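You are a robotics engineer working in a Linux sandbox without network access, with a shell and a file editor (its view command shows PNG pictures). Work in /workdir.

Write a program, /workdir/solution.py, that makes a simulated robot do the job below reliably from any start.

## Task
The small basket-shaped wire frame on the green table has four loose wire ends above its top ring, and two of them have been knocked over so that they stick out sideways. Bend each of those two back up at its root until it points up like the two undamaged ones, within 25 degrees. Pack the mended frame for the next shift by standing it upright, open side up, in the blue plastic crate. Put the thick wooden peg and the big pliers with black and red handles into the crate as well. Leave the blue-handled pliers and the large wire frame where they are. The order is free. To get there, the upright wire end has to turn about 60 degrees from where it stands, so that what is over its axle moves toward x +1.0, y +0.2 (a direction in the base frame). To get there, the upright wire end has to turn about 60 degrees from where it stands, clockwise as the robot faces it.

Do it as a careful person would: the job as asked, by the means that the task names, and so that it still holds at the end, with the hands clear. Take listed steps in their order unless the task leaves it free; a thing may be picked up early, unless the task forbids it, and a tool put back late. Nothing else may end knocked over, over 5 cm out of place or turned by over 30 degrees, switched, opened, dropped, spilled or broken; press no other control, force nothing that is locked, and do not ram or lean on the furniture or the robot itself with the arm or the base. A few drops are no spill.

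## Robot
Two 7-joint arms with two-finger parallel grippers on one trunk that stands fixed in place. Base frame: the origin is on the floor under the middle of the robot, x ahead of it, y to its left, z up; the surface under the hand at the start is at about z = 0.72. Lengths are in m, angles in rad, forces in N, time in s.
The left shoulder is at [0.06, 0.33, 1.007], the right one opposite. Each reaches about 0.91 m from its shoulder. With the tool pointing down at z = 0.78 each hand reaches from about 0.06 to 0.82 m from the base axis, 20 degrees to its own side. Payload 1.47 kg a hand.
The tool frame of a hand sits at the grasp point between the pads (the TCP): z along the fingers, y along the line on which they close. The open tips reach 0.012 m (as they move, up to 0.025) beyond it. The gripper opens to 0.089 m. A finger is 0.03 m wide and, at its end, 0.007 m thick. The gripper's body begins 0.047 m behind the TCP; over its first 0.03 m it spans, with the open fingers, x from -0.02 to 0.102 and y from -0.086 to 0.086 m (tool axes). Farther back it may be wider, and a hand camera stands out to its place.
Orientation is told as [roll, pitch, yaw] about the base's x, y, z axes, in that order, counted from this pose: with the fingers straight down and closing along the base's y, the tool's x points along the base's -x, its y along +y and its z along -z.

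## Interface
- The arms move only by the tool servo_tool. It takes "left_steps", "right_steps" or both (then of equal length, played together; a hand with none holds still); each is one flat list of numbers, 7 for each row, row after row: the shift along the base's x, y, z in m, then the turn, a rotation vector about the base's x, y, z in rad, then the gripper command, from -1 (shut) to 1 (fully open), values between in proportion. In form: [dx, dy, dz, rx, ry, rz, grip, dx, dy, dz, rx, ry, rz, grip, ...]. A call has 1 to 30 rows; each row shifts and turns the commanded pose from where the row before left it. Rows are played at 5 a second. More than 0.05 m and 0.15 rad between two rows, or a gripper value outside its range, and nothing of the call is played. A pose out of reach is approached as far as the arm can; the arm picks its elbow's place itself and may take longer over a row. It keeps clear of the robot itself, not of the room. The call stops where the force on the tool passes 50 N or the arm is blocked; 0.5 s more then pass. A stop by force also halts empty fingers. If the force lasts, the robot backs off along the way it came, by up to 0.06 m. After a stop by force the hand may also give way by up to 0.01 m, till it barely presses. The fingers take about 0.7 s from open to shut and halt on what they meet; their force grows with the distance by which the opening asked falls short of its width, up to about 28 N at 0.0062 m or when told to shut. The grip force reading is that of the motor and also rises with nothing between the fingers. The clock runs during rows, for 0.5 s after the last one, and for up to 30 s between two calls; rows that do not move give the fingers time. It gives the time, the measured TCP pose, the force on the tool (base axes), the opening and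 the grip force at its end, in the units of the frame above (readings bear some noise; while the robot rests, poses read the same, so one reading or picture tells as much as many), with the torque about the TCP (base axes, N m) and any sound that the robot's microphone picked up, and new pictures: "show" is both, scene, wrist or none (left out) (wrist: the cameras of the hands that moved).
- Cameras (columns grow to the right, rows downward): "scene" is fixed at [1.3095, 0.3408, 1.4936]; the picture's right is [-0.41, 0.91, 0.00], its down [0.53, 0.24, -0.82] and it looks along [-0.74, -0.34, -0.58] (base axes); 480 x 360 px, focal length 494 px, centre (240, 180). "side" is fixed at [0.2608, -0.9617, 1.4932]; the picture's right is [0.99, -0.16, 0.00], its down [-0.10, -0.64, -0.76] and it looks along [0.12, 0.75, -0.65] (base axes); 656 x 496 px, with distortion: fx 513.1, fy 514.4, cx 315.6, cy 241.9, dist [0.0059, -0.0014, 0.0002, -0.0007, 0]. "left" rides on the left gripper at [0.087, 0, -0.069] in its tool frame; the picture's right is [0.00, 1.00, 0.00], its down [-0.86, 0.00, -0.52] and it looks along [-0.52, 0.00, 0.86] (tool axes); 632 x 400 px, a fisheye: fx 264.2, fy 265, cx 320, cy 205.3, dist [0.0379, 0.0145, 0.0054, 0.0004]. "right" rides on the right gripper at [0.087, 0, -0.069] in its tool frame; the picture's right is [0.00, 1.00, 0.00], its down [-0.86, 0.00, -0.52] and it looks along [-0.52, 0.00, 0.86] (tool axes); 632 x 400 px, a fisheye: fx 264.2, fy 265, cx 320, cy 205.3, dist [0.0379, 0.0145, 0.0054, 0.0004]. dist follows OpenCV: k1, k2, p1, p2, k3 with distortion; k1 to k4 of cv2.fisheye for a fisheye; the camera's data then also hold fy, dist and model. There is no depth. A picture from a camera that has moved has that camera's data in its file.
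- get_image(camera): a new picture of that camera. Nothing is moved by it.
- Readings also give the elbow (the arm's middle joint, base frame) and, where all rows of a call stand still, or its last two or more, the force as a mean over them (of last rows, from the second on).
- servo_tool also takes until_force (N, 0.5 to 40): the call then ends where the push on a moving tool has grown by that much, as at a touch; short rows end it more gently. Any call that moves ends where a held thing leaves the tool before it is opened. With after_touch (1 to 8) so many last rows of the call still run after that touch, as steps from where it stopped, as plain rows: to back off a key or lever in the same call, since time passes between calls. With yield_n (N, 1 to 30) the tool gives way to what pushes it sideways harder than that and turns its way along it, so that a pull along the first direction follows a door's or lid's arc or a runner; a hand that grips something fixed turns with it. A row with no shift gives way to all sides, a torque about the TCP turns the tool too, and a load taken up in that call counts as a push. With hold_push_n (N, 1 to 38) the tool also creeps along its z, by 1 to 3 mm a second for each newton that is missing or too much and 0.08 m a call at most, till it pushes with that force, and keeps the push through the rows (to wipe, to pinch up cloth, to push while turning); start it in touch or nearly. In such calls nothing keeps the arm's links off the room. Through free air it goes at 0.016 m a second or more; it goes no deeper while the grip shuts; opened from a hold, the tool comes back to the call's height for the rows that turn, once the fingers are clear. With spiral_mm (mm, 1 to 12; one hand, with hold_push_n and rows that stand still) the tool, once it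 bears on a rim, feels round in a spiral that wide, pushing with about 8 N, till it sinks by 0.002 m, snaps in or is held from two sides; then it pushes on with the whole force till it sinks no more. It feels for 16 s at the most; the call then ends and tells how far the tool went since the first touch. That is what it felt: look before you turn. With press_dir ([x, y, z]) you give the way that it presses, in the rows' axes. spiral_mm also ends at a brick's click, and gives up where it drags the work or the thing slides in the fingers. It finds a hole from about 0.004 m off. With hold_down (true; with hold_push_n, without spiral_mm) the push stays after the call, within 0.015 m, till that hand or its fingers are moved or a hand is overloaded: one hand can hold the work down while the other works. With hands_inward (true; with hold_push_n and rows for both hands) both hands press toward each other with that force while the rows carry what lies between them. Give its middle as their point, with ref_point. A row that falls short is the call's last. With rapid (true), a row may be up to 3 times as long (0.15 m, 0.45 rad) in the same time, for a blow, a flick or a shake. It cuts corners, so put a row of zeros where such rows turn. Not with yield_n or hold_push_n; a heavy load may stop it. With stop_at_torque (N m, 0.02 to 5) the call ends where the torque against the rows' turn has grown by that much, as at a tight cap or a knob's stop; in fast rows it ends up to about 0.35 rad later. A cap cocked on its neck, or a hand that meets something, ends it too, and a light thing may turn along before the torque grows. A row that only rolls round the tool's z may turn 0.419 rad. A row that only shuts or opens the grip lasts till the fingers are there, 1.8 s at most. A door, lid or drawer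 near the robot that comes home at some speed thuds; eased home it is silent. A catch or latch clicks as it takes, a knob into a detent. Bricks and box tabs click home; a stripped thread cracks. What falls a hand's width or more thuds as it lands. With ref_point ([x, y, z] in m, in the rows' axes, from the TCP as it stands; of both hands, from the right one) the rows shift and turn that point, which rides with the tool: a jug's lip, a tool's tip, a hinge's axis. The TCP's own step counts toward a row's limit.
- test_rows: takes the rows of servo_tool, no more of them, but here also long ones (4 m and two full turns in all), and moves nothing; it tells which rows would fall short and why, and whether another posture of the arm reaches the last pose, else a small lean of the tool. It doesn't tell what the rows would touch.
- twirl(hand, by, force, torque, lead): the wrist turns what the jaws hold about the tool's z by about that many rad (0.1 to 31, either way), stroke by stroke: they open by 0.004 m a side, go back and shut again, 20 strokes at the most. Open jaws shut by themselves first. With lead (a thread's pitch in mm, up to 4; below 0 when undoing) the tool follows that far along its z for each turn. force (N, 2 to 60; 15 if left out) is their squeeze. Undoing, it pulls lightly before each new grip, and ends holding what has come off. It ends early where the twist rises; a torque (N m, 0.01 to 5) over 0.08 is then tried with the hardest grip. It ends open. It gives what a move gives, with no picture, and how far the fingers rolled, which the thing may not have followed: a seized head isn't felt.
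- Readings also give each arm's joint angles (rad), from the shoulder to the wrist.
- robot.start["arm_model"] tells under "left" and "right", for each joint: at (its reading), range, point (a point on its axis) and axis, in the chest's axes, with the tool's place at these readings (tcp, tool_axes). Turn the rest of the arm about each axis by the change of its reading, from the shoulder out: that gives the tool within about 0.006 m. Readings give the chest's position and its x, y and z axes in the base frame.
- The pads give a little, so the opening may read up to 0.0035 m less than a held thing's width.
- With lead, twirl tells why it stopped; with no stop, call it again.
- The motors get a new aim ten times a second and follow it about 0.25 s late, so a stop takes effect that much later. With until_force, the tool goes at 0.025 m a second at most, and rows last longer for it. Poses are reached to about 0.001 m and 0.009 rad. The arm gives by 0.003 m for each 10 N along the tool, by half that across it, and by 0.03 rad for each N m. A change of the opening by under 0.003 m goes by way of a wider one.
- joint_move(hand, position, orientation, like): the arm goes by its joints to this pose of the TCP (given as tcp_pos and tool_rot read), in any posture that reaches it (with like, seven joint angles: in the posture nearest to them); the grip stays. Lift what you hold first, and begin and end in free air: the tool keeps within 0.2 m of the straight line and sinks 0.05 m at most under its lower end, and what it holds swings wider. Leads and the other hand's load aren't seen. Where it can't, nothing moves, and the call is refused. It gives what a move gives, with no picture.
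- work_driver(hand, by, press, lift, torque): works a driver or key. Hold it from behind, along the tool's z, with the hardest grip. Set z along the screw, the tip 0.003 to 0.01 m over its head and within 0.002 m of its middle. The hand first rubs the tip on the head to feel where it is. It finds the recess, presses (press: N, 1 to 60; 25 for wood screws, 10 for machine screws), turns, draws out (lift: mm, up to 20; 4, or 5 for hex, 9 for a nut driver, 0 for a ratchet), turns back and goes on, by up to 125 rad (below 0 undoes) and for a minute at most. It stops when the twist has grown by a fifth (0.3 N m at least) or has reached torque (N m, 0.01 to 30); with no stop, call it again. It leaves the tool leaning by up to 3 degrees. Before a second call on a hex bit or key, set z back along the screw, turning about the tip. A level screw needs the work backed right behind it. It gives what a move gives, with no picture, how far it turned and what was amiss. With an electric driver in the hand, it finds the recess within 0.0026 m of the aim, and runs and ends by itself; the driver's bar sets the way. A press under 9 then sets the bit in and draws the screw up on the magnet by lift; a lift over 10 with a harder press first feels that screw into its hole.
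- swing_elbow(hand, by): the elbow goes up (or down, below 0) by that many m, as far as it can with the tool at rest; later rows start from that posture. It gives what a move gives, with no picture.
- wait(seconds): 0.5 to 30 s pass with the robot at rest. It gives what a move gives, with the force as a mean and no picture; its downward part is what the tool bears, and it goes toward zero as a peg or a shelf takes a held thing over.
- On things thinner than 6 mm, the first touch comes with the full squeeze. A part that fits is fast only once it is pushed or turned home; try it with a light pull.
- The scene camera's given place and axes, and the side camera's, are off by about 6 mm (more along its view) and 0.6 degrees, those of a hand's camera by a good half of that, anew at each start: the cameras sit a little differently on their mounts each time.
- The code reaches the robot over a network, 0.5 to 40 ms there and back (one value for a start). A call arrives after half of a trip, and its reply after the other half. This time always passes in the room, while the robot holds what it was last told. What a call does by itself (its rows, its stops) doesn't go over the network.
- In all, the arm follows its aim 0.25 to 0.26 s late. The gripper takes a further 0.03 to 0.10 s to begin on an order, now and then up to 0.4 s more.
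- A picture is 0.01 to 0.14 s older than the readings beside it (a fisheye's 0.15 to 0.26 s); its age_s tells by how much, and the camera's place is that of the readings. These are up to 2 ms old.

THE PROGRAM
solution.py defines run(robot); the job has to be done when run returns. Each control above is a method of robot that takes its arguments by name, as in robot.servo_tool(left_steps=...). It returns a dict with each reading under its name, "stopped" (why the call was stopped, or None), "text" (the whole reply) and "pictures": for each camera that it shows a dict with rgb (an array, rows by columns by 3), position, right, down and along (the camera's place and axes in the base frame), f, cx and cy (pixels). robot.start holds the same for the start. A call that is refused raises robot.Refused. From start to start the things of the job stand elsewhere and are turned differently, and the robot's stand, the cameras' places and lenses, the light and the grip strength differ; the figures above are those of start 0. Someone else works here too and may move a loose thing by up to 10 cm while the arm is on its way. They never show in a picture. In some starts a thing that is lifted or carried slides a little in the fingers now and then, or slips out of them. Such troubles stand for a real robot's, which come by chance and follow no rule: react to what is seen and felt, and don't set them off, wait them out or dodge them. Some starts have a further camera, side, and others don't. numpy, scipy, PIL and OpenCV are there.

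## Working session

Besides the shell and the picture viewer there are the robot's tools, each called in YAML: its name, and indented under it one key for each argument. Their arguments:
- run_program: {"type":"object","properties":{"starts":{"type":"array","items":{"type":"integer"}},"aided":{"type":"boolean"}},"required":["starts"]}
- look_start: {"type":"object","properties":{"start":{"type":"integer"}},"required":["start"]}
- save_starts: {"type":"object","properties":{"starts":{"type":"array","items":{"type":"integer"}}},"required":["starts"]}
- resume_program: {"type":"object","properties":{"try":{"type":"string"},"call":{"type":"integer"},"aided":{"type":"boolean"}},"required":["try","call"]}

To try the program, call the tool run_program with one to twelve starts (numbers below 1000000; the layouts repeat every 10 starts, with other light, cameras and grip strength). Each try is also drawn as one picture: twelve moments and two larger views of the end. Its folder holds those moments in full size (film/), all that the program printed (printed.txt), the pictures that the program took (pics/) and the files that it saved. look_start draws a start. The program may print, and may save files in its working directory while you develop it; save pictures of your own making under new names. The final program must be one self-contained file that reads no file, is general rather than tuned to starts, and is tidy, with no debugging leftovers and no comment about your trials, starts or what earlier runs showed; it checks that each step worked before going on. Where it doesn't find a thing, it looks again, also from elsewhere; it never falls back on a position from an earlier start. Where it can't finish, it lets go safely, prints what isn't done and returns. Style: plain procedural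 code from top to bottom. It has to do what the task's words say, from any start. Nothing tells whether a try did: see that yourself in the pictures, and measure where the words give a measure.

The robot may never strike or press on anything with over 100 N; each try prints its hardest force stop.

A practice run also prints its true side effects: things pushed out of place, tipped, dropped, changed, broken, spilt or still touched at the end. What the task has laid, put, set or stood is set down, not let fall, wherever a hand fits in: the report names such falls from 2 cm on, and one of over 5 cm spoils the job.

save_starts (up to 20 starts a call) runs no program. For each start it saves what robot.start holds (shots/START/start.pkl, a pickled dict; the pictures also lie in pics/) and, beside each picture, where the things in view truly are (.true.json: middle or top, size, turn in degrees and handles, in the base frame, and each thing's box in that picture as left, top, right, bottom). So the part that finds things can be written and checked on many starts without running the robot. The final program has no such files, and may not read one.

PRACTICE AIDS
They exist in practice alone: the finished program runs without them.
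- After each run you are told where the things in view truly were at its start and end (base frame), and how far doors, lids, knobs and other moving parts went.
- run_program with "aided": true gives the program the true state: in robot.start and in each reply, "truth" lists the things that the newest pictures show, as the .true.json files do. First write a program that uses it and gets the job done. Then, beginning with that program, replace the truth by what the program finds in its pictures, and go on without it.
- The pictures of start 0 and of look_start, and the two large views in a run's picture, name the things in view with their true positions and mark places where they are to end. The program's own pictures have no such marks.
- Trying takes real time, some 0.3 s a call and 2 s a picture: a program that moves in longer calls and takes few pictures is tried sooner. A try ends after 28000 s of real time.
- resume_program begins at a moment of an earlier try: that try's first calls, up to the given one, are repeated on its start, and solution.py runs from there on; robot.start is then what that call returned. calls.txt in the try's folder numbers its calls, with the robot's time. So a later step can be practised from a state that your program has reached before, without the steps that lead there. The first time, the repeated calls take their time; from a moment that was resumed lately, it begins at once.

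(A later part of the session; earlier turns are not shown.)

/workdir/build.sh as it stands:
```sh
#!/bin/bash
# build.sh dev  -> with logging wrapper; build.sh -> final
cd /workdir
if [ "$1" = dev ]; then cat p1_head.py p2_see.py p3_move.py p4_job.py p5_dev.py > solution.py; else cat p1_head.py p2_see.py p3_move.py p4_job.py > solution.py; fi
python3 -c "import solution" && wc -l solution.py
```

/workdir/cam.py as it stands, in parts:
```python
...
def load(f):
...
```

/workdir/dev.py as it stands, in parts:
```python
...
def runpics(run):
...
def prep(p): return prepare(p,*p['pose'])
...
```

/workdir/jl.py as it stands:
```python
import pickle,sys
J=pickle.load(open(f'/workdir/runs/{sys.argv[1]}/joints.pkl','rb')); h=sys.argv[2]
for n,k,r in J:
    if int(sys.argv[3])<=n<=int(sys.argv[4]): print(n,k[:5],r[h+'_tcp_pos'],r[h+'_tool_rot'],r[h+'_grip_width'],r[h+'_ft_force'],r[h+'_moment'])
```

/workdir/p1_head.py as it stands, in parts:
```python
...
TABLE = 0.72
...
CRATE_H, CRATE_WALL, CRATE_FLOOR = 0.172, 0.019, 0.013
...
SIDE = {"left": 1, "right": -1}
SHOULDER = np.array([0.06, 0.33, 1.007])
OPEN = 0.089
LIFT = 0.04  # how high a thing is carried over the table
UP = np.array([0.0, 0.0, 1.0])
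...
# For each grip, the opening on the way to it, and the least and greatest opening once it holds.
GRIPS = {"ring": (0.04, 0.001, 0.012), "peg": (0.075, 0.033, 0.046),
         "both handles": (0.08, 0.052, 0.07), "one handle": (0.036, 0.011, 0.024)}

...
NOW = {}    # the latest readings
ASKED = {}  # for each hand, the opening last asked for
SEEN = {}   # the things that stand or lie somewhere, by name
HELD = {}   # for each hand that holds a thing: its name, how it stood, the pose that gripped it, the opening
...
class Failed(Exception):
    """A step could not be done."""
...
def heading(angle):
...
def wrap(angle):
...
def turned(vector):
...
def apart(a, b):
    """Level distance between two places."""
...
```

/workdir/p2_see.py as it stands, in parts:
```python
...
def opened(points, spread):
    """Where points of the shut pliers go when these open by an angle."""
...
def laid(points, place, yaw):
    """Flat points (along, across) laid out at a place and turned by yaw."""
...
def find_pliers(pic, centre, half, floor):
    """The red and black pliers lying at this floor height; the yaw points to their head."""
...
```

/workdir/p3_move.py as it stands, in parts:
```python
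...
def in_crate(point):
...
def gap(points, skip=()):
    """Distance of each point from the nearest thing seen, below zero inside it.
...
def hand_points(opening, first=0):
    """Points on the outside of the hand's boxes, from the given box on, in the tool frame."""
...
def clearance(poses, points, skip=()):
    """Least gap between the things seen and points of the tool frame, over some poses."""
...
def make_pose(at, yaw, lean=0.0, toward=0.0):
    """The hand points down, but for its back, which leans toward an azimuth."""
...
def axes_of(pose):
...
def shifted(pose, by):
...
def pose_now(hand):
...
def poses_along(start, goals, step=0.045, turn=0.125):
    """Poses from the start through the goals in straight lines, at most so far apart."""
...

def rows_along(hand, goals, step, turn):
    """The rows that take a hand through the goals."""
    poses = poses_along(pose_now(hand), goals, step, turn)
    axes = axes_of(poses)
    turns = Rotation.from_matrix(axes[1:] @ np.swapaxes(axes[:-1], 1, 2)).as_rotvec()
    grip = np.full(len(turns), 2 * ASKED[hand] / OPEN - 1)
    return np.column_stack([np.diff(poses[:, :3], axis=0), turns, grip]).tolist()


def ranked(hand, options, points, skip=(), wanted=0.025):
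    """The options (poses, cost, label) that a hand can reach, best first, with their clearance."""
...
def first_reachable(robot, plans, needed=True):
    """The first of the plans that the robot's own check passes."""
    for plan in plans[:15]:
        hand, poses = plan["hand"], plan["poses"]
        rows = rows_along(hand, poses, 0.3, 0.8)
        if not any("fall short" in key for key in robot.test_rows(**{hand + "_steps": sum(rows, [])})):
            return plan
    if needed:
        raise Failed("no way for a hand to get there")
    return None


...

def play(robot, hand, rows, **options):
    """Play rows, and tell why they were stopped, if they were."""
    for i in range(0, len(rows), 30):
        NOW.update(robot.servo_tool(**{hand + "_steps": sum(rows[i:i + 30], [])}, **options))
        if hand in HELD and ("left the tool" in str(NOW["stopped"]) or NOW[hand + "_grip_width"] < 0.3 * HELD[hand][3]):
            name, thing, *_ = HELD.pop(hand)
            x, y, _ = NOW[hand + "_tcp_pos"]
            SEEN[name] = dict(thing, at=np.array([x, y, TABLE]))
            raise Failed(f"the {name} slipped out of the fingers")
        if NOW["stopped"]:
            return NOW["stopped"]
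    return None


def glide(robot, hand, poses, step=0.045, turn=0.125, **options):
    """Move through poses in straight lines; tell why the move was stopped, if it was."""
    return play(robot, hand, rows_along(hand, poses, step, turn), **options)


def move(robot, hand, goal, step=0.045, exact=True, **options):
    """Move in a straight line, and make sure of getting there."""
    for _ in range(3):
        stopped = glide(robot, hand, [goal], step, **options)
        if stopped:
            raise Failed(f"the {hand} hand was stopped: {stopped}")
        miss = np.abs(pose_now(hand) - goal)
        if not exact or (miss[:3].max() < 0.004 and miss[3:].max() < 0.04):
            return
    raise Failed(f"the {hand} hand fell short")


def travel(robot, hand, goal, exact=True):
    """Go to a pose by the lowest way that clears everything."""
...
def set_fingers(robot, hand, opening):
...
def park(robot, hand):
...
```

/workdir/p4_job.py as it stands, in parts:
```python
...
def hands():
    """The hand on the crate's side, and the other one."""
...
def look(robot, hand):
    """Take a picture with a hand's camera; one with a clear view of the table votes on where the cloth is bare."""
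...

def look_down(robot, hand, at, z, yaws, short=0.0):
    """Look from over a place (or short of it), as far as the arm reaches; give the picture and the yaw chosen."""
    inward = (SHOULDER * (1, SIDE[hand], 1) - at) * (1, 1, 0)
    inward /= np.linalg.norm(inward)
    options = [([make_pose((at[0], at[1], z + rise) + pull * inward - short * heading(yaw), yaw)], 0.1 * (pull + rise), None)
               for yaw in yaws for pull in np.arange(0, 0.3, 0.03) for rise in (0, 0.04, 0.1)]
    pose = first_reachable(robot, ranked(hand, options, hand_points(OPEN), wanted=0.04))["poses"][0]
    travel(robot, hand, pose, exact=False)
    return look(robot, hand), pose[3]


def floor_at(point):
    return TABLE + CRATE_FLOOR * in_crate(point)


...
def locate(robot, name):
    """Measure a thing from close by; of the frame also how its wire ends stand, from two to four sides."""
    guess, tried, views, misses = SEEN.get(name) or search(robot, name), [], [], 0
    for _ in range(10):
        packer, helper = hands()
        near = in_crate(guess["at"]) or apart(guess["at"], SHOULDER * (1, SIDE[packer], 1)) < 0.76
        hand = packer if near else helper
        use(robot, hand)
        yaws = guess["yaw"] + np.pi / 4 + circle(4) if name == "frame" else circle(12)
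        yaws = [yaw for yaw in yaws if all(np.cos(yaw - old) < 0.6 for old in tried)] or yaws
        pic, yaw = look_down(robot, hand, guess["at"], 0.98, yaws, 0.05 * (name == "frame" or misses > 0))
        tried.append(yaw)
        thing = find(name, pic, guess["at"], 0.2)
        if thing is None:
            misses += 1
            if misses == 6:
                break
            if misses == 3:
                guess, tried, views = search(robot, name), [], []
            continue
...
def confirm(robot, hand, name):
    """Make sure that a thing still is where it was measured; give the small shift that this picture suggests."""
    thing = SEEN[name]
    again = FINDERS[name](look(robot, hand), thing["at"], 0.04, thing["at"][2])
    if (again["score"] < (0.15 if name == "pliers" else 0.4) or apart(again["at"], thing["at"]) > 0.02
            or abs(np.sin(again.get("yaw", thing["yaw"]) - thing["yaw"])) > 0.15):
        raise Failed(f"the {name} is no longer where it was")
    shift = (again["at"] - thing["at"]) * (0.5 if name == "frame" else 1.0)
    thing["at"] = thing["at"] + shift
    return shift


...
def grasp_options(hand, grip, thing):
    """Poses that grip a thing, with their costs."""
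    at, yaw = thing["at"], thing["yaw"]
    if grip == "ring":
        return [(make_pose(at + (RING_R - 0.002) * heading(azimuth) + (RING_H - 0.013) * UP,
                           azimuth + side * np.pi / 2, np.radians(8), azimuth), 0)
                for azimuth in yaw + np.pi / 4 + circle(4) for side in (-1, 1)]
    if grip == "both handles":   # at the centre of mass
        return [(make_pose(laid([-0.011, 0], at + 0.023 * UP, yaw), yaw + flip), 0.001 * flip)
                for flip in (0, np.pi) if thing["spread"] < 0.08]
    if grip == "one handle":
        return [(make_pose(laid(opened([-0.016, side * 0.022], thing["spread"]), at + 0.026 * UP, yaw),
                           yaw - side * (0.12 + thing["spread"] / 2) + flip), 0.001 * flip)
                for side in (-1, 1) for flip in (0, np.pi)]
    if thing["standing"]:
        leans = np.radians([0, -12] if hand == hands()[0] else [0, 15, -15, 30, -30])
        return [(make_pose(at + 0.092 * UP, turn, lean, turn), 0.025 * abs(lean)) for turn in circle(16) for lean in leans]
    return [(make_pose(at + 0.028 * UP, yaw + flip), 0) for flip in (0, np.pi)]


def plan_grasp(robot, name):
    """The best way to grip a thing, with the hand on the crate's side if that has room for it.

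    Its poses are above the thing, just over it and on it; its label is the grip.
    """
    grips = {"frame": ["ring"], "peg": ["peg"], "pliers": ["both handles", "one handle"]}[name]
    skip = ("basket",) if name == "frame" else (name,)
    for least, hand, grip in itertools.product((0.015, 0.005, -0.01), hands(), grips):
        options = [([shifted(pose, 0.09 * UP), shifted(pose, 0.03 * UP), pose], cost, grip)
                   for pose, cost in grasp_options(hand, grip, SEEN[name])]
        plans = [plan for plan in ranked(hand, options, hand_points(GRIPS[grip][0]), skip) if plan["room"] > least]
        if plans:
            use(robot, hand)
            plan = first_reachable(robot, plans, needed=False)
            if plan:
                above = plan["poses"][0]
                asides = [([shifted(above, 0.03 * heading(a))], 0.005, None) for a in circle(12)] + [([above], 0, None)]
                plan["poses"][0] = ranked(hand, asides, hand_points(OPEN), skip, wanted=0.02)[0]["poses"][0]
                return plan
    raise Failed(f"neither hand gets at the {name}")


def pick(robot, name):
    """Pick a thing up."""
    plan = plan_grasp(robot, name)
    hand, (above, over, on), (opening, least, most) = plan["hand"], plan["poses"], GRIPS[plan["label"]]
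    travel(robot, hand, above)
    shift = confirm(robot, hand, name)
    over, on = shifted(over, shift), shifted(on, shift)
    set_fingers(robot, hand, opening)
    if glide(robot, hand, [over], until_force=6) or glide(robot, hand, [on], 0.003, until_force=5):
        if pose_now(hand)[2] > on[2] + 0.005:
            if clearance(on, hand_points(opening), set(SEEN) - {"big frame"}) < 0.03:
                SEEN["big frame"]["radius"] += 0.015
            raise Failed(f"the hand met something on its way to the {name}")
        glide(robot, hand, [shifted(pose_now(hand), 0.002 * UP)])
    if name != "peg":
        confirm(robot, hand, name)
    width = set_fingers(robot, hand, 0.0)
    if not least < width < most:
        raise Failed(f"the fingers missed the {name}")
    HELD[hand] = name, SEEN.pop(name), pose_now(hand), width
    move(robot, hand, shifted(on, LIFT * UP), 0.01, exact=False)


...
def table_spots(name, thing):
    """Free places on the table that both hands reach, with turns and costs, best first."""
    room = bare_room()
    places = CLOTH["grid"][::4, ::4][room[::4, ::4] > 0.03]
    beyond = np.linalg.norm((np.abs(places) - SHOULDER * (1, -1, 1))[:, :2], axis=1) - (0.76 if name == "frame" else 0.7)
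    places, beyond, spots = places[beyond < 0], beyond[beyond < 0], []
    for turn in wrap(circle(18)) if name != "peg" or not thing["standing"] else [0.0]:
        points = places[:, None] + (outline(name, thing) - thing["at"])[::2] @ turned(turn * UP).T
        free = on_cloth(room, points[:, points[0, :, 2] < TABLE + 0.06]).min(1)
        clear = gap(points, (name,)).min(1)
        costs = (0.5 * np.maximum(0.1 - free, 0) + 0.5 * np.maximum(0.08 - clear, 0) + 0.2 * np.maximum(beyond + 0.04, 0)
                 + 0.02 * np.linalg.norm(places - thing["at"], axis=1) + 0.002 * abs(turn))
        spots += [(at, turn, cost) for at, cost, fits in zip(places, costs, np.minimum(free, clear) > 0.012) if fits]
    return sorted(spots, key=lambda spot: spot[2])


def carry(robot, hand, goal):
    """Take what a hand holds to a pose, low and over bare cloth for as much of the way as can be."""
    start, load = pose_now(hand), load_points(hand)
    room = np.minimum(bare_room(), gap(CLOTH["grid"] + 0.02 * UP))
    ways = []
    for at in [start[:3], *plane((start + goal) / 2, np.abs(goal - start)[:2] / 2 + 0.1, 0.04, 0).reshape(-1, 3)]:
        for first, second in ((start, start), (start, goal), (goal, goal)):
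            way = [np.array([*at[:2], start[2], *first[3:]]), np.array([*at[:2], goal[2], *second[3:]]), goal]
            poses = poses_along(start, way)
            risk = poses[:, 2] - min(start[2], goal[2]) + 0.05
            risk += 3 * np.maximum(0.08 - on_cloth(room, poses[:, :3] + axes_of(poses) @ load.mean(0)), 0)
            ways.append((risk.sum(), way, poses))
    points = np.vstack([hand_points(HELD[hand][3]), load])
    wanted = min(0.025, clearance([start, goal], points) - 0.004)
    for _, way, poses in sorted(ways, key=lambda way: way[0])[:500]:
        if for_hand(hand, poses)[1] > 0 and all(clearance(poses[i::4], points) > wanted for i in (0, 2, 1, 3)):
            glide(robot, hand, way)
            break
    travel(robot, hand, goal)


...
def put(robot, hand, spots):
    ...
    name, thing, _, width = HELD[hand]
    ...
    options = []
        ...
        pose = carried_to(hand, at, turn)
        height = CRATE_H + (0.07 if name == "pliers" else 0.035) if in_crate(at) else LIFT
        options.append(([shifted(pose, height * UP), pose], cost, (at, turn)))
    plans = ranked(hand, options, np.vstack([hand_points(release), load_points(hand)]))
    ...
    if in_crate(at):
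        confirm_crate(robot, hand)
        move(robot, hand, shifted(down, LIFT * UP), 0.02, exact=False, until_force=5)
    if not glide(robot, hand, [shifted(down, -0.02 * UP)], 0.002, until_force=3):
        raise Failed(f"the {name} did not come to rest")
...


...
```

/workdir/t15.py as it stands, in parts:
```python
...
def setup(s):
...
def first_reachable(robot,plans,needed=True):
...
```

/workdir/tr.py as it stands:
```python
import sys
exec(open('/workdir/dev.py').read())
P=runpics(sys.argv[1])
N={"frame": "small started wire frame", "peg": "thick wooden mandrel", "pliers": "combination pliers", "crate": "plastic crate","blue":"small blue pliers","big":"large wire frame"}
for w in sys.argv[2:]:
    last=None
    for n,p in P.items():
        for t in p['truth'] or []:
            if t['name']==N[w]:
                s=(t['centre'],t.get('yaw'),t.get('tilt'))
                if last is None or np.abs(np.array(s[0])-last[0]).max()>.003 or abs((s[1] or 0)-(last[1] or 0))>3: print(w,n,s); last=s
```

```bash
cd /workdir; cat > x2.py <<'E'

def run(robot):
    NOW.update(robot.start); ASKED.update(left=OPEN, right=OPEN)
    h = "right"
    park(robot, "left")
    move(robot, h, make_pose((.34, -.3, .9), -1.5))
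    def truth():
        r = robot.get_image(camera=h)
        t = [t for t in r["truth"] if t["name"] == "combination pliers"]
        return t[0] if t else None
    for u in (-.02, -.03, -.04, -.011, -.002, .008):
        T = truth(); yaw = np.radians(T["yaw"])
        at = np.array([*T["centre"][:2], TABLE]) + .011 * heading(yaw + np.pi / 2)
        flip = np.pi * (np.cos(yaw + 1.5) < 0)
        w = -1.5 + wrap(yaw + flip + 1.5)
        on = make_pose(laid([u, 0], at + .018 * UP, yaw), w)
        set_fingers(robot, h, OPEN)
        move(robot, h, shifted(on, .03 * UP))
        s = glide(robot, h, [on], .003, until_force=5)
        set_fingers(robot, h, 0)
        print(u, "stopped" if s else "", "z", NOW[h + "_tcp_pos"][2], "w", NOW[h + "_grip_width"], NOW[h + "_grip_force"], NOW[h + "_ft_force"], end=" ")
        move(robot, h, shifted(on, .035 * UP), .005, exact=False)
        def rep(tag):
            T = truth()
            p = pose_now(h)
            local = (np.array(T["centre"]) - p[:3]) @ turned(yaw * UP)
            print(f"{tag}{NOW['time']:.0f}:{1000 * local[0]:.0f},{-1000 * local[2]:.0f}/{T.get('tilt')}", end=" ")
            return NOW[h + "_grip_width"] < .005
        rep("lift")
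        for k in range(2):
            NOW.update(robot.wait(seconds=10)); rep("w")
        for step, n in ((.015, 3), (.03, 3)):
            for k in range(n):
                glide(robot, h, [shifted(on, .095 * UP), shifted(on, .035 * UP)] * 2, step)
                if rep(f"s{step}@"): break
        print()
        glide(robot, h, [shifted(on, -.005 * UP)], .002, until_force=3)
        set_fingers(robot, h, .085)
        move(robot, h, shifted(on, .12 * UP), exact=False)
E
cat p1_head.py p2_see.py p3_move.py p4_job.py x2.py > solution.py
```

```text
(no output)
```

run_program:
  starts: [6]
  aided: true

```text
start 6: the program ran to its end; ended at 306 s after 146 calls; force stops 5, the hardest at 50 N; side effects: none; picture: runs/016_start6/film.png
truly, at the start (base frame, m): small started wire frame middle [0.54, 0.05, 0.77], turned 180.0 degrees; crate top [0.581, 0.359, 0.733], turned 180.0 degrees; thick wooden mandrel middle [0.571, -0.105, 0.78], turned 142.0 degrees; combination pliers middle [0.315, -0.305, 0.728], turned -89.0 degrees; raised wire end tip middle [0.514, -0.393, 0.987], turned to -0.0 degrees (shut 0.0, open 178.0); raised wire end middle middle [0.495, -0.408, 0.977], turned to 0.0 degrees (shut 0.0, open 178.0)
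truly, at the end (base frame, m): small started wire frame middle [0.54, 0.05, 0.77], turned 180.0 degrees; crate top [0.581, 0.359, 0.733], turned 180.0 degrees; thick wooden mandrel middle [0.571, -0.105, 0.78], turned 142.0 degrees; combination pliers middle [0.361, -0.289, 0.728], turned -88.0 degrees; pliers handle middle [0.385, -0.273, 0.728], turned to 0.0 degrees (shut 0.0, open 32.0); straight wire end tip middle [0.493, -0.298, 0.869], turned to -0.0 degrees (shut 0.0, open 178.0); straight wire end middle middle [0.499, -0.304, 0.86], turned to -0.0 degrees (shut 0.0, open 178.0); raised wire end middle middle [0.495, -0.408, 0.977], turned to 0.0 degrees (shut 0.0, open 178.0); raised wire end tip middle [0.514, -0.393, 0.987], turned to -0.0 degrees (shut 0.0, open 178.0); large wire frame middle [0.606, -0.466, 0.87], turned 180.0 degrees; long cut length of wire middle [0.27, 0.445, 0.721]; middle cut length of wire middle [0.339, 0.43, 0.721]; short cut length of wire middle [0.304, 0.41, 0.721]; wire S-hook middle [0.41, 0.67, 0.722], turned -55.0 degrees; small blue pliers middle [0.319, 0.1, 0.727], turned -85.0 degrees; pliers handle middle [0.343, 0.112, 0.726], turned to 6.0 degrees (shut 0.0, open 32.0)
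truly, parts that move: raised wire end tip turns from 0 (shut) to 178 (open) degrees: -0 at the start, -0 to -0 on the way, -0 at the end; raised wire end middle turns from 0 (shut) to 178 (open) degrees: 0 at the start, 0 to 0 on the way, 0 at the end; pliers handle turns from 0 (shut) to 32 (open) degrees: 1 at the start, 1 to 1 on the way, 1 at the end; pliers handle turns from 0 (shut) to 32 (open) degrees: 6 at the start, 6 to 6 on the way, 6 at the end; straight wire end tip turns from 0 (shut) to 178 (open) degrees: -0 at the start, -0 to -0 on the way, -0 at the end; pliers handle turns from 0 (shut) to 32 (open) degrees: -0 at the start, -0 to -0 on the way, -0 at the end; pliers handle turns from 0 (shut) to 32 (open) degrees: -0 at the start, -0 to -0 on the way, -0 at the end; pliers handle turns from 0 (shut) to 32 (open) degrees: -0 at the start, -0 to -0 on the way, -0 at the end
-0.02  z 0.7409 w 0.0617 25.7 [-1.0, -0.3, -1.1] lift13:21,13/0 w24:21,13/0 w34:21,13/0 s0.015@38:20,13/0 s0.015@42:20,13/1 s0.015@46:20,14/1 s0.03@48:20,13/1 s0.03@50:20,13/1 s0.03@53:20,13/1 
-0.03  z 0.7408 w 0.0621 26.0 [-1.2, -1.0, 3.6] lift67:32,13/0 w78:32,13/0 w88:32,13/0 s0.015@92:32,13/0 s0.015@96:32,13/0 s0.015@100:32,12/0 s0.03@102:32,15/4 s0.03@104:31,24/14 s0.03@107:31,23/13 
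-0.04  z 0.7409 w 0.0623 25.6 [-0.5, -0.8, 0.4] lift121:40,24/13 w132:40,25/13 w142:40,25/13 s0.015@146:40,25/13 s0.015@150:39,24/13 s0.015@154:39,26/13 s0.03@156:39,25/13 s0.03@158:38,25/13 s0.03@160:38,25/12 
-0.011  z 0.7412 w 0.0613 26.1 [0.7, -0.7, 0.9] lift174:11,13/0 w185:11,13/0 w195:11,13/0 s0.015@199:11,13/1 s0.015@203:11,12/1 s0.015@207:11,13/1 s0.03@209:10,15/4 s0.03@211:10,16/4 s0.03@214:10,16/4 
-0.002  z 0.7415 w 0.0588 26.0 [1.1, -0.4, -0.1] lift227:1,13/0 w238:1,14/0 w248:1,14/0 s0.015@252:1,13/1 s0.015@256:1,13/0 s0.015@260:-5,101/0 s0.03@262:-5,45/0 
0.008 stopped z 0.7603 w 0.0312 1.1 [1.9, -0.3, 0.5] lift274:-2,45/0 w284:-2,45/0 w295:-2,45/0 s0.015@299:-2,45/0 s0.03@301:-1,47/0
```

```bash
cd /workdir
cat > t16.py <<'E'
exec(open('/workdir/dev.py').read())
import sys,glob
for run in sys.argv[1:]:
    P=runpics(run); out=[]
    for n,p in P.items():
        T=[t for t in p['truth'] or [] if t['name']=='combination pliers']
        if not T or 'pose' not in p or p['held']: continue
        T=T[0]; yaw=np.radians(T['yaw']); c=np.array(T['centre'])+.011*heading(yaw+np.pi/2)
        if apart(p['pose'][0],c)>.08 or c[2]>.73: continue
        f=find_pliers(prep(p),np.array([*c[:2],TABLE]),.04,TABLE)
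        e=(f['at']-c)@turned(yaw*UP); side=np.sign(np.cos(np.arctan2(-p['pose'][1][1,0],-p['pose'][1][0,0])-yaw))
        out.append(f"{n} z{p['pose'][0][2]:.2f} s{side:+.0f} u{e[0]*1000:+.0f} v{e[1]*1000:+.0f} y{np.degrees(wrap(f['yaw']-yaw)):+.0f} sp{np.degrees(f['spread']):.0f}")
    print(run,' | '.join(out))
E
python3 t16.py 011_start3 012_start1 012_start5 012_start10 013_start1 013_start10 013_start5 2>&1 | tail -20
```

```text
011_start3 27 z0.98 s+1 u+2 v+0 y+0 sp0 | 32 z0.84 s-1 u-6 v-0 y-0 sp0 | 36 z0.75 s-1 u-5 v-0 y-1 sp0 | 57 z0.98 s-1 u+3 v+6 y-0 sp0 | 60 z0.83 s+1 u-4 v-6 y+0 sp0 | 64 z0.74 s+1 u-4 v-5 y-0 sp0
012_start1 32 z0.98 s+1 u-0 v-6 y-1 sp0 | 35 z0.83 s+1 u-0 v-0 y-1 sp0 | 39 z0.75 s+1 u-6 v+3 y-2 sp0 | 44 z0.98 s+1 u+1 v-4 y-1 sp0 | 47 z0.83 s+1 u+1 v+0 y-1 sp0 | 51 z0.74 s+1 u-4 v+0 y-1 sp0 | 72 z0.98 s+1 u-2 v-6 y+1 sp0 | 75 z0.83 s+1 u+1 v-4 y+0 sp0 | 79 z0.74 s+1 u+3 v-4 y+1 sp0 | 84 z0.98 s+1 u-0 v-4 y+0 sp0 | 87 z0.83 s+1 u+1 v-4 y+0 sp0 | 91 z0.74 s+1 u+3 v-3 y+1 sp0 | 96 z0.98 s+1 u-0 v-3 y+0 sp0 | 100 z0.83 s+1 u+3 v-5 y+0 sp0 | 104 z0.74 s+1 u+3 v-4 y+0 sp0 | 109 z0.98 s+1 u+0 v-2 y+0 sp0 | 112 z0.83 s+1 u+1 v-4 y+0 sp0 | 116 z0.74 s+1 u+2 v-3 y+1 sp0 | 121 z0.98 s+1 u-0 v-5 y+0 sp0 | 124 z0.83 s+1 u+2 v-4 y+0 sp0 | 128 z0.74 s+1 u+4 v-3 y+1 sp0 | 133 z0.98 s+1 u-0 v-0 y+1 sp0 | 136 z0.83 s+1 u+1 v-3 y+0 sp0 | 140 z0.74 s+1 u+3 v-3 y+1 sp0 | 145 z0.98 s+1 u-1 v-5 y+0 sp0 | 148 z0.83 s+1 u+1 v-4 y+0 sp0 | 152 z0.74 s+1 u+3 v-3 y+1 sp0 | 157 z0.98 s+1 u+1 v-3 y+0 sp0 | 160 z0.83 s+1 u+2 v-3 y+0 sp0 | 164 z0.74 s+1 u+3 v-4 y+1 sp0 | 416 z0.98 s+1 u-0 v-5 y+1 sp0 | 434 z0.98 s-1 u+1 v-5 y+1 sp1 | 437 z0.83 s+1 u+2 v-4 y+0 sp0 | 441 z0.74 s+1 u+3 v-3 y+1 sp0 | 446 z0.98 s+1 u+0 v-5 y+0 sp0 | 450 z0.83 s+1 u+1 v-4 y+0 sp0 | 454 z0.75 s+1 u+4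 v-3 y+1 sp0 | 459 z0.98 s+1 u-1 v-1 y+0 sp0 | 462 z0.83 s+1 u+1 v-4 y+0 sp0 | 466 z0.74 s+1 u+3 v-3 y+1 sp0 | 471 z0.98 s+1 u-0 v-4 y+0 sp0 | 475 z0.83 s+1 u+1 v-5 y+0 sp0 | 479 z0.74 s+1 u+3 v-3 y+0 sp0 | 484 z0.98 s+1 u-1 v-4 y+0 sp0 | 487 z0.83 s+1 u+1 v-4 y+0 sp0 | 491 z0.74 s+1 u+4 v-3 y+1 sp0 | 496 z0.98 s+1 u+1 v-5 y+0 sp0 | 499 z0.83 s+1 u+1 v-4 y+0 sp0 | 503 z0.75 s+1 u+4 v-3 y+1 sp0 | 508 z0.98 s+1 u-1 v-4 y+0 sp0
012_start5 25 z0.98 s-1 u+3 v-5 y-1 sp0 | 31 z0.84 s+1 u-7 v-7 y-1 sp0 | 35 z0.75 s+1 u-14 v-8 y-0 sp0 | 56 z0.98 s-1 u+1 v-0 y-3 sp6 | 59 z0.84 s+1 u-2 v+3 y-3 sp5 | 63 z0.75 s+1 u-3 v+4 y-3 sp6
012_start10 6 z1.15 s+1 u-2 v+1 y-1 sp1 | 23 z1.02 s+1 u-1 v+0 y-1 sp1 | 29 z0.84 s+1 u+1 v-3 y-0 sp0 | 34 z0.75 s+1 u-2 v-3 y-1 sp0
013_start1 30 z0.98 s+1 u+1 v-5 y-1 sp0 | 33 z0.83 s+1 u+1 v-1 y-1 sp0 | 37 z0.74 s+1 u-5 v+0 y-1 sp0 | 53 z0.98 s-1 u-4 v+5 y+1 sp0 | 57 z0.83 s+1 u+1 v-5 y+1 sp0 | 61 z0.75 s+1 u+3 v-4 y+1 sp0 | 70 z0.98 s+1 u-3 v-3 y+0 sp0 | 73 z0.83 s+1 u+0 v-4 y+0 sp0 | 77 z0.74 s+1 u+4 v-4 y-0 sp0 | 89 z0.98 s+1 u-2 v-3 y+1 sp0 | 92 z0.83 s+1 u+1 v-4 y+1 sp0 | 96 z0.75 s+1 u+3 v-4 y+0 sp0
013_start10 6 z1.15 s+1 u-1 v+1 y-0 sp1 | 23 z1.02 s+1 u-1 v-2 y-2 sp1 | 28 z0.84 s+1 u+1 v-2 y-0 sp0 | 32 z0.75 s+1 u-3 v-3 y+0 sp0 | 51 z0.98 s+1 u-3 v-1 y-4 sp8 | 56 z0.84 s+1 u-3 v-1 y-4 sp6 | 60 z0.75 s+1 u-1 v+1 y-3 sp6 | 71 z0.98 s+1 u-4 v+1 y-4 sp7 | 74 z0.84 s+1 u-2 v+2 y-4 sp6 | 78 z0.75 s+1 u+2 v+0 y-5 sp8
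013_start5 24 z0.98 s-1 u+1 v-5 y-0 sp0 | 30 z0.84 s+1 u-11 v-6 y-0 sp0 | 34 z0.75 s+1 u-15 v-8 y+0 sp0
```

```bash
cd /workdir && cp p1_head.py p2_see.py p3_move.py p4_job.py p5_dev.py bak/ && python3 - <<'E'
import re
def sub(f, a, b):
    s = open(f).read()
    assert s.count(a) == 1, (f, a, s.count(a))
    open(f, "w").write(s.replace(a, b))

sub("p1_head.py", '''GRIPS = {"ring": (0.04, 0.001, 0.012), "peg": (0.075, 0.033, 0.046),
         "both handles": (0.08, 0.052, 0.07), "one handle": (0.036, 0.011, 0.024)}''',
'''GRIPS = {"ring": (0.04, 0.001, 0.012), "peg": (0.075, 0.033, 0.046), "both handles": (0.086, 0.055, 0.068),
         "one handle": (0.036, 0.011, 0.024), "neck": (0.086, 0.03, 0.068)}''')

sub("p3_move.py", '''def rows_along(hand, goals, step, turn):
    """The rows that take a hand through the goals."""
    poses = poses_along(pose_now(hand), goals, step, turn)
    axes = axes_of(poses)''', '''def rows_along(hand, poses):
    """The rows that take a hand from each of the poses to the next."""
    axes = axes_of(poses)''')
sub("p3_move.py", '''        hand, poses = plan["hand"], plan["poses"]
        rows = rows_along(hand, poses, 0.3, 0.8)
''', '''        hand = plan["hand"]
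        rows = rows_along(hand, poses_along(pose_now(hand), plan["poses"], 0.3, 0.8))
''')
s = open("p3_move.py").read()
a = s.index("def play(robot"); b = s.index("def move(robot")
s = s[:a] + '''def play(robot, hand, rows, **options):
    """Play rows, and tell why they were stopped, if they were."""
    NOW.update(robot.servo_tool(**{hand + "_steps": sum(rows, [])}, **options))
    if hand in HELD and ("left the tool" in str(NOW["stopped"]) or NOW[hand + "_grip_width"] < 0.3 * HELD[hand][3]):
        name, thing, *_ = HELD.pop(hand)
        x, y, _ = NOW[hand + "_tcp_pos"]
        SEEN[name] = dict(thing, at=np.array([x, y, TABLE]))
        raise Failed(f"the {name} slipped out of the fingers")
    return NOW["stopped"]


def glide(robot, hand, goals, step=0.045, turn=0.125, **options):
    """Move through poses in straight lines, gently when loaded; tell why the move was stopped, if it was."""
    if hand in HELD:
        step, turn = min(step, 0.018), min(turn, 0.08)
    poses = poses_along(pose_now(hand), goals, step, turn)
    for i in range(0, len(poses) - 1, 28):
        part = poses[i:i + 29]
        if hand in HELD:
            part = np.pad(part, ((2, 2), (0, 0)), "edge")
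            part = (part[:-2] + part[1:-1] + part[2:]) / 3
        stopped = play(robot, hand, rows_along(hand, part), **options)
        if stopped:
            return stopped
    return None


''' + s[b:]
open("p3_move.py", "w").write(s)

f = "p4_job.py"
sub(f, '''    shift = (again["at"] - thing["at"]) * (0.5 if name == "frame" else 1.0)
''', '''    shift = (again["at"] - thing["at"]) * (0.5 if name == "frame" else 1.0)
    if name == "pliers":   # lengthwise, a close view is less sure
        shift -= 0.6 * (shift @ heading(thing["yaw"])) * heading(thing["yaw"])
''')
sub(f, '''    if grip == "both handles":   # at the centre of mass
        return [(make_pose(laid([-0.011, 0], at + 0.023 * UP, yaw), yaw + flip), 0.001 * flip)
                for flip in (0, np.pi) if thing["spread"] < 0.08]
    if grip == "one handle":
        return [(make_pose(laid(opened([-0.016, side * 0.022], thing["spread"]), at + 0.026 * UP, yaw),''',
'''    if grip in ("both handles", "neck"):   # where the pliers balance, fingertips on the table; or to shut them first
        along = -0.019 if grip == "both handles" else 0.02
        return [(make_pose(laid([along, 0], at + 0.018 * UP, yaw), yaw + flip), 0.001 * flip)
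                for flip in (0, np.pi) if (thing["spread"] > 0.15) == (grip == "neck")]
    if grip == "one handle":
        return [(make_pose(laid(opened([-0.018, side * 0.022], thing["spread"]), at + 0.0235 * UP, yaw),''')
sub(f, '''    grips = {"frame": ["ring"], "peg": ["peg"], "pliers": ["both handles", "one handle"]}[name]
    skip = ("basket",) if name == "frame" else (name,)
    for least, hand, grip in itertools.product((0.015, 0.005, -0.01), hands(), grips):''',
'''    grips = {"frame": ["ring"], "peg": ["peg"], "pliers": ["both handles", "neck", "one handle"]}[name]
    skip = ("basket",) if name == "frame" else (name,)
    for least, hand, grip in itertools.product((0.008, 0.002, -0.01), hands(), grips):''')
sub(f, '''def pick(robot, name):
    """Pick a thing up."""''', '''def pick(robot, name):
    """Pick a thing up; pliers that gape are only pressed shut."""''')
sub(f, '''        glide(robot, hand, [shifted(pose_now(hand), 0.002 * UP)])
''', '')
sub(f, '''    HELD[hand] = name, SEEN.pop(name), pose_now(hand), width
    move(robot, hand, shifted(on, LIFT * UP), 0.01, exact=False)
''', '''    if plan["label"] == "neck":
        set_fingers(robot, hand, OPEN)
        move(robot, hand, shifted(on, 0.09 * UP), 0.02, exact=False)
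        return
    HELD[hand] = name, SEEN.pop(name), pose_now(hand), width
    move(robot, hand, shifted(on, LIFT * UP), 0.008, exact=False)
''')
sub(f, '''        clear = gap(points, (name,)).min(1)
''', '''        clear = np.min([gap(points + rise * UP, (name,)).min(1) for rise in (0, 0.1, 0.125)], 0)
''')
sub(f, '''all(clearance(poses[i::4], points) > wanted for i in (0, 2, 1, 3)):''', '''all(clearance(part, points) > wanted for part in (poses[::4], poses)):''')
sub(f, '''        height = CRATE_H + (0.07 if name == "pliers" else 0.035) if in_crate(at) else LIFT
''', '''        height = CRATE_H + (0.035 if name == "frame" else 0.06) if in_crate(at) else LIFT
''')
sub(f, '''        move(robot, hand, shifted(down, LIFT * UP), 0.02, exact=False, until_force=5)
''', '''        if glide(robot, hand, [shifted(down, LIFT * UP)], until_force=5) and pose_now(hand)[2] > down[2] + 0.06:
            raise Failed(f"the {name} met something on its way into the crate")
''')
sub(f, '''            pick(robot, name)
        packer = hands()[0]''', '''            pick(robot, name)
        packer = hands()[0]''')
E
grep -n "rows_along\|play(" p*.py t15.py
```

```text
p3_move.py:157:def rows_along(hand, poses):
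p3_move.py:181:        rows = rows_along(hand, poses_along(pose_now(hand), plan["poses"], 0.3, 0.8))
p3_move.py:191:def play(robot, hand, rows, **options):
p3_move.py:212:        stopped = play(robot, hand, rows_along(hand, part), **options)
p3_move.py:252:    play(robot, hand, [[0.0] * 6 + [2 * opening / OPEN - 1]])
```

```bash
cd /workdir && grep -n "test " runs/013_start5/log.txt | cut -c1-330 | sed -n '1,3p;15,16p'; grep -c "test " runs/013_start*/log.txt; python3 jl.py 013_start5 left 146 150; python3 - <<'E'
import pickle
J=pickle.load(open('/workdir/runs/013_start5/joints.pkl','rb'))
for n,k,r in J:
    if 143<=n<=160: print(n,k,r['left_joint angles'],r['left_elbow'],r['left_tcp_pos'])
E
sed -n 145,162p runs/013_start5/calls.txt; grep -n "#14[5-9]\|#15" runs/013_start5/log.txt | cut -c1-200
```

```text
runs/013_start1/log.txt:0
runs/013_start10/log.txt:0
runs/013_start5/log.txt:0
147 servo [0.6845, 0.1916, 0.9818] [0.003, 0.002, 1.44] 0.0889 [-0.4, 0.2, -0.6] [0.03, -0.03, 0.02]
150 servo [0.7, 0.2856, 0.9786] [0.0, -0.002, -1.709] 0.0889 [-0.4, -0.2, -0.6] [0.01, 0.0, -0.01]
143 servo_tool [-0.456, 0.78, 0.812, 1.534, -0.674, 0.965, -1.166] [0.2835, 0.3989, 1.1894] [0.6987, 0.2347, 0.8548]
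144 servo_tool [-0.398, 0.646, 0.873, 1.213, -0.52, 1.353, -1.283] [0.261, 0.3726, 1.2207] [0.6994, 0.2326, 1.0265]
145 servo_tool [-0.396, 0.646, 0.873, 1.213, -0.52, 1.353, -1.283] [0.261, 0.3726, 1.2207] [0.6995, 0.2325, 1.0264]
147 servo_tool [-0.265, 0.775, 0.864, 1.103, -0.56, 1.491, -1.218] [0.2938, 0.3532, 1.1926] [0.6845, 0.1916, 0.9818]
150 servo_tool [-0.112, 0.644, 0.293, 1.127, -0.176, 1.393, 1.59] [0.2776, 0.3383, 1.2097] [0.7, 0.2856, 0.9786]
153 servo_tool [-0.223, 0.642, 0.576, 1.197, -0.34, 1.389, 0.176] [0.2699, 0.3476, 1.2154] [0.6856, 0.2394, 0.9803]
156 servo_tool [-0.213, 0.794, 0.813, 1.049, -0.545, 1.499, -1.241] [0.2983, 0.341, 1.185] [0.6906, 0.186, 0.98]
159 servo_tool [0.026, 0.71, 0.194, 1.002, -0.126, 1.442, 2.213] [0.2907, 0.3132, 1.1967] [0.7087, 0.2424, 0.98]
160 servo_tool [0.044, 0.719, 0.133, 0.983, -0.086, 1.447, 2.8] [0.2922, 0.3133, 1.1924] [0.7124, 0.2527, 0.9799]
145 243.7 s servo_tool
146 243.8 s test_rows
147 245.4 s servo_tool
148 245.4 s get_image
149 245.6 s test_rows
150 251.3 s servo_tool
151 251.3 s get_image
152 251.6 s test_rows
153 254.7 s servo_tool
154 254.7 s get_image
155 254.9 s test_rows
156 258.0 s servo_tool
157 258.0 s get_image
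158 258.2 s test_rows
159 264.8 s servo_tool
160 266.3 s servo_tool
161 266.3 s get_image
162 266.6 s test_rows
105:[244] #145 set_fingers 0.089 left w 0.0889 gf 0.0 F [0.0, 0.3, -0.3] M [0.02, 0.01, 0.0] (0.0s)
106:[244] #145 put left w 0.0889 gf 0.0 F [0.0, 0.3, -0.3] M [0.02, 0.01, 0.0] (0.4s)
107:[244] #146 first_reachable left [0.68 0.19 0.98 1.44 0.   0.  ] room 0.053 merit 0.041 of 59 (0.0s)
108:[245] #148 fit_rings [0.783 0.222 0.732] 0.91 (0.0s)
109:[245] #149 first_reachable left [0.7  0.28 0.98 4.57 0.   0.  ] room 0.055 merit 0.040 of 38 (0.0s)
110:[251] #151 fit_rings [0.787 0.226 0.731] 0.84 (0.1s)
111:[251] #152 first_reachable left [0.69 0.24 0.98 3.   0.   0.  ] room 0.056 merit 0.035 of 17 (0.0s)
112:[255] #154 fit_rings [0.788 0.22  0.734] 0.95 (0.0s)
115:[255] #155 first_reachable left [0.69 0.19 0.98 1.43 0.   0.  ] room 0.056 merit 0.041 of 59 (0.0s)
116:[258] #157 fit_rings [0.784 0.222 0.734] 0.86 (0.0s)
117:[258] #158 first_reachable left [0.71 0.25 0.98 5.78 0.   0.  ] room 0.053 merit 0.044 of 63 (0.0s)
```

```bash
cd /workdir && cat > ed.py <<'E'
def sub(f, a, b):
    s = open(f).read()
    assert s.count(a) == 1, (f, a, s.count(a))
    open(f, "w").write(s.replace(a, b))
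def between(f, a, b, new):
    s = open(f).read()
    i = s.index(a); j = s.index(b, i)
    open(f, "w").write(s[:i] + new + s[j:])
E
python3 - <<'E'
from ed import *
f = "p4_job.py"
between(f, "def look_down(", "def floor_at(", '''def look_down(robot, hand, at, z, yaws, short=0.0, tried=()):
    """Look from over a place (or short of it), as far as the arm reaches and with a yaw not yet tried if it can.

    Gives the picture and the yaw.
    """
    inward = (SHOULDER * (1, SIDE[hand], 1) - at) * (1, 1, 0)
    inward /= np.linalg.norm(inward)
    options = []
    for yaw, pull, rise in itertools.product(yaws, np.arange(0, 0.3, 0.03), (0, 0.04, 0.1)):
        place = (at[0], at[1], z + rise) + pull * inward - short * heading(yaw)
        cost = 0.1 * (pull + rise) + 0.1 * sum(np.cos(yaw - old) > 0.6 for old in tried)
        options.append(([make_pose(place, yaw)], cost, None))
    pose = first_reachable(robot, ranked(hand, options, hand_points(OPEN), wanted=0.04))["poses"][0]
    travel(robot, hand, pose, exact=False)
    return look(robot, hand), pose[3]


''')
sub(f, '''        yaws = [yaw for yaw in yaws if all(np.cos(yaw - old) < 0.6 for old in tried)] or yaws
        pic, yaw = look_down(robot, hand, guess["at"], 0.98, yaws, 0.05 * (name == "frame" or misses > 0))
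''', '''        pic, yaw = look_down(robot, hand, guess["at"], 0.98, yaws, 0.05 * (name == "frame" or misses > 0), tried)
''')
E
./build.sh dev && python3 t15.py 0 1 2 3 4 5 6 7 8 9
```

```text
1321 solution.py
L0 | pli r one 0.008 > [ 0.49 -0.22] r0.036 zmax 0.04 turn 2.1 0s | pli l bot 0.049 > C[-0.06  0.01] r0.014 zmax 0.24 turn 0.9 0s
   spots 12 1s | fra l rin 0.012 > [ 0.57 -0.18] r0.022 zmax 0.04 turn 0.7 0s
   | fra l rin 0.009 > C[ 0.07 -0.  ] r0.025 zmax 0.22 turn 0.1 0s | peg l peg 0.162 > C[-0.13  0.  ] r0.009 zmax 0.24 turn 1.6 1s
L1 | pli r bot 0.018 > [ 0.49 -0.18] r0.060 zmax 0.04 turn 2.8 1s | pli l bot 0.060 > C[-0.06 -0.01] r0.014 zmax 0.24 turn 0.4 0s
   spots 12 1s | fra l rin 0.012 > [ 0.53 -0.12] r0.083 zmax 0.04 turn 0.7 0s
   | fra l rin 0.009 > C[0.07 0.  ] r0.025 zmax 0.22 turn 0.3 0s | peg r peg 0.032 > [ 0.59 -0.06] r0.123 zmax 0.04 turn 0.0 0s | peg l peg 0.103 > C[-0.13 -0.  ] r0.009 zmax 0.24 turn 1.6 1s
L2 | pli l bot 0.064 > C[-0.06 -0.  ] r0.025 zmax 0.24 turn 0.1 0s
   spots 12 1s | fra l rin 0.012 > [ 0.45 -0.18] r0.073 zmax 0.04 turn 1.0 0s
   | fra l rin 0.009 > C[ 0.07 -0.  ] r0.025 zmax 0.22 turn 0.0 0s | peg l peg 0.070 > C[-0.13 -0.  ] r0.021 zmax 0.24 turn 3.5 1s
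L3 | pli r one 0.032 > [ 0.41 -0.22] r0.055 zmax 0.04 turn 0.7 0s | pli l bot 0.042 > C[-0.06 -0.01] r0.014 zmax 0.24 turn 0.2 0s
   spots 12 2s | fra l rin 0.014 > [ 0.51 -0.02] r0.074 zmax 0.04 turn 2.1 0s
   | fra l rin 0.009 > C[ 0.07 -0.  ] r0.025 zmax 0.22 turn 3.1 0s | peg r peg 0.021 > [ 0.49 -0.16] r0.097 zmax 0.04 turn 0.0 0s | peg l peg 0.053 > C[-0.13  0.  ] r0.009 zmax 0.24 turn 1.6 1s
L4 | pli r bot 0.026 > [ 0.39 -0.22] r0.028 zmax 0.04 turn 0.3 0s | pli l bot 0.027 > C[-0.06 -0.01] r0.014 zmax 0.24 turn 0.3 0s
   spots 12 2s | fra l rin 0.012 > [ 0.51 -0.02] r0.073 zmax 0.04 turn 2.1 0s
   | fra l rin 0.009 > C[0.07 0.  ] r0.025 zmax 0.22 turn 3.1 0s | peg l peg 0.035 > C[-0.13 -0.  ] r0.021 zmax 0.24 turn 3.1 1s
L5 | pli r one 0.023 > [ 0.49 -0.06] r0.028 zmax 0.26 turn 0.3 1s | pli l one 0.028 > C[-0.06 -0.01] r0.014 zmax 0.24 turn 0.3 0s
   spots 12 4s | fra l rin 0.014 > [ 0.59 -0.12] r0.044 zmax 0.04 turn 1.0 0s
   | fra l rin 0.009 > C[ 0.07 -0.  ] r0.025 zmax 0.22 turn 0.3 0s | peg l peg 0.120 > C[-0.13  0.  ] r0.009 zmax 0.24 turn 1.4 1s
L6 | pli l bot 0.035 > C[-0.06 -0.01] r0.014 zmax 0.24 turn 0.0 0s
   spots 12 1s | fra l rin 0.012 > [ 0.41 -0.16] r0.039 zmax 0.04 turn 0.3 0s
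   | fra l rin 0.009 > C[ 0.07 -0.  ] r0.025 zmax 0.22 turn 0.7 0s | peg l peg 0.059 > C[-0.13  0.  ] r0.009 zmax 0.24 turn 1.6 1s
L7 | pli r one 0.027 > [ 0.43 -0.24] r0.062 zmax 0.04 turn 0.3 0s | pli l bot 0.050 > C[-0.06 -0.01] r0.014 zmax 0.24 turn 0.2 0s
   spots 12 1s | fra l rin 0.012 > [ 0.47 -0.18] r0.061 zmax 0.04 turn 0.3 0s
   | fra l rin 0.009 > C[ 0.07 -0.  ] r0.025 zmax 0.22 turn 0.6 0s | peg r peg 0.055 > [ 0.55 -0.1 ] r0.146 zmax 0.04 turn 0.0 0s | peg l peg 0.108 > C[-0.13  0.  ] r0.009 zmax 0.24 turn 1.6 1s
L8 | pli r bot 0.024 > [ 0.41 -0.22] r0.054 zmax 0.04 turn 0.0 0s | pli l bot 0.042 > C[-0.06 -0.01] r0.014 zmax 0.24 turn 0.6 0s
   spots 12 1s | fra l rin 0.012 > [ 0.49 -0.1 ] r0.038 zmax 0.04 turn 0.3 0s
   | fra l rin 0.009 > C[ 0.07 -0.  ] r0.025 zmax 0.22 turn 1.8 0s | peg l peg 0.152 > C[-0.13  0.  ] r0.009 zmax 0.24 turn 1.6 1s
L9 | pli r one 0.027 > [ 0.43 -0.22] r0.057 zmax 0.04 turn 2.8 0s | pli l bot 0.063 > C[-0.06 -0.01] r0.014 zmax 0.24 turn 0.3 0s
   spots 12 1s | fra l rin 0.012 > [ 0.51 -0.16] r0.042 zmax 0.04 turn 0.3 0s
   | fra l rin 0.009 > C[ 0.07 -0.  ] r0.025 zmax 0.22 turn 0.7 0s | peg r peg 0.025 > [ 0.51 -0.14] r0.154 zmax 0.04 turn 0.0 0s | peg l peg 0.083 > C[-0.13 -0.  ] r0.009 zmax 0.24 turn 1.6 1s
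```

```bash
cd /workdir && cat > t17.py <<'E'
import sys; sys.argv=['x']
exec(open('t15.py').read().split("if __name__")[0])
for s in range(10):
    setup(20+s); p=SEEN['pliers']
    a=table_spots('pliers',p)[0]; peg=SEEN.pop('peg'); b=table_spots('pliers',p)[0]
    SEEN['pliers']=dict(p,at=b[0],yaw=p['yaw']+b[1]); SEEN['peg']=peg; c=table_spots('peg',peg)[0]
    print(s,np.round(a[0][:2],2),round(a[2],3),'without peg',np.round(b[0][:2],2),round(b[2],3),'peg to',np.round(c[0][:2],2),round(c[2],3))
E
python3 t17.py
```

```text
0 [ 0.51 -0.2 ] 0.047 without peg [ 0.43 -0.26] 0.03 peg to [ 0.53 -0.18] 0.034
1 [ 0.49 -0.18] 0.014 without peg [ 0.49 -0.18] 0.014 peg to [ 0.61 -0.08] 0.035
2 [ 0.43 -0.22] 0.006 without peg [ 0.43 -0.22] 0.006 peg to [ 0.55 -0.16] 0.025
3 [ 0.41 -0.22] 0.023 without peg [ 0.41 -0.24] 0.023 peg to [ 0.53 -0.14] 0.029
4 [ 0.41 -0.22] 0.024 without peg [ 0.41 -0.22] 0.019 peg to [ 0.55 -0.16] 0.024
5 [ 0.49 -0.2 ] 0.064 without peg [ 0.43 -0.24] 0.042 peg to [ 0.51 -0.2 ] 0.029
6 [ 0.41 -0.18] 0.009 without peg [ 0.41 -0.2 ] 0.009 peg to [ 0.47 -0.06] 0.031
7 [ 0.43 -0.24] 0.017 without peg [ 0.43 -0.24] 0.017 peg to [ 0.53 -0.16] 0.032
8 [ 0.41 -0.22] 0.013 without peg [ 0.41 -0.22] 0.013 peg to [ 0.33 -0.12] 0.026
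9 [ 0.43 -0.22] 0.014 without peg [ 0.43 -0.22] 0.014 peg to [ 0.55 -0.14] 0.029
```

```bash
cd /workdir && python3 t15.py 5 0 4 > /dev/null && python3 -c "
import cv2; im=cv2.imread('v/m.png'); cv2.imwrite('v/m.png',cv2.resize(im,None,fx=1.2,fy=1.2))"
```

```text
(no output)
```

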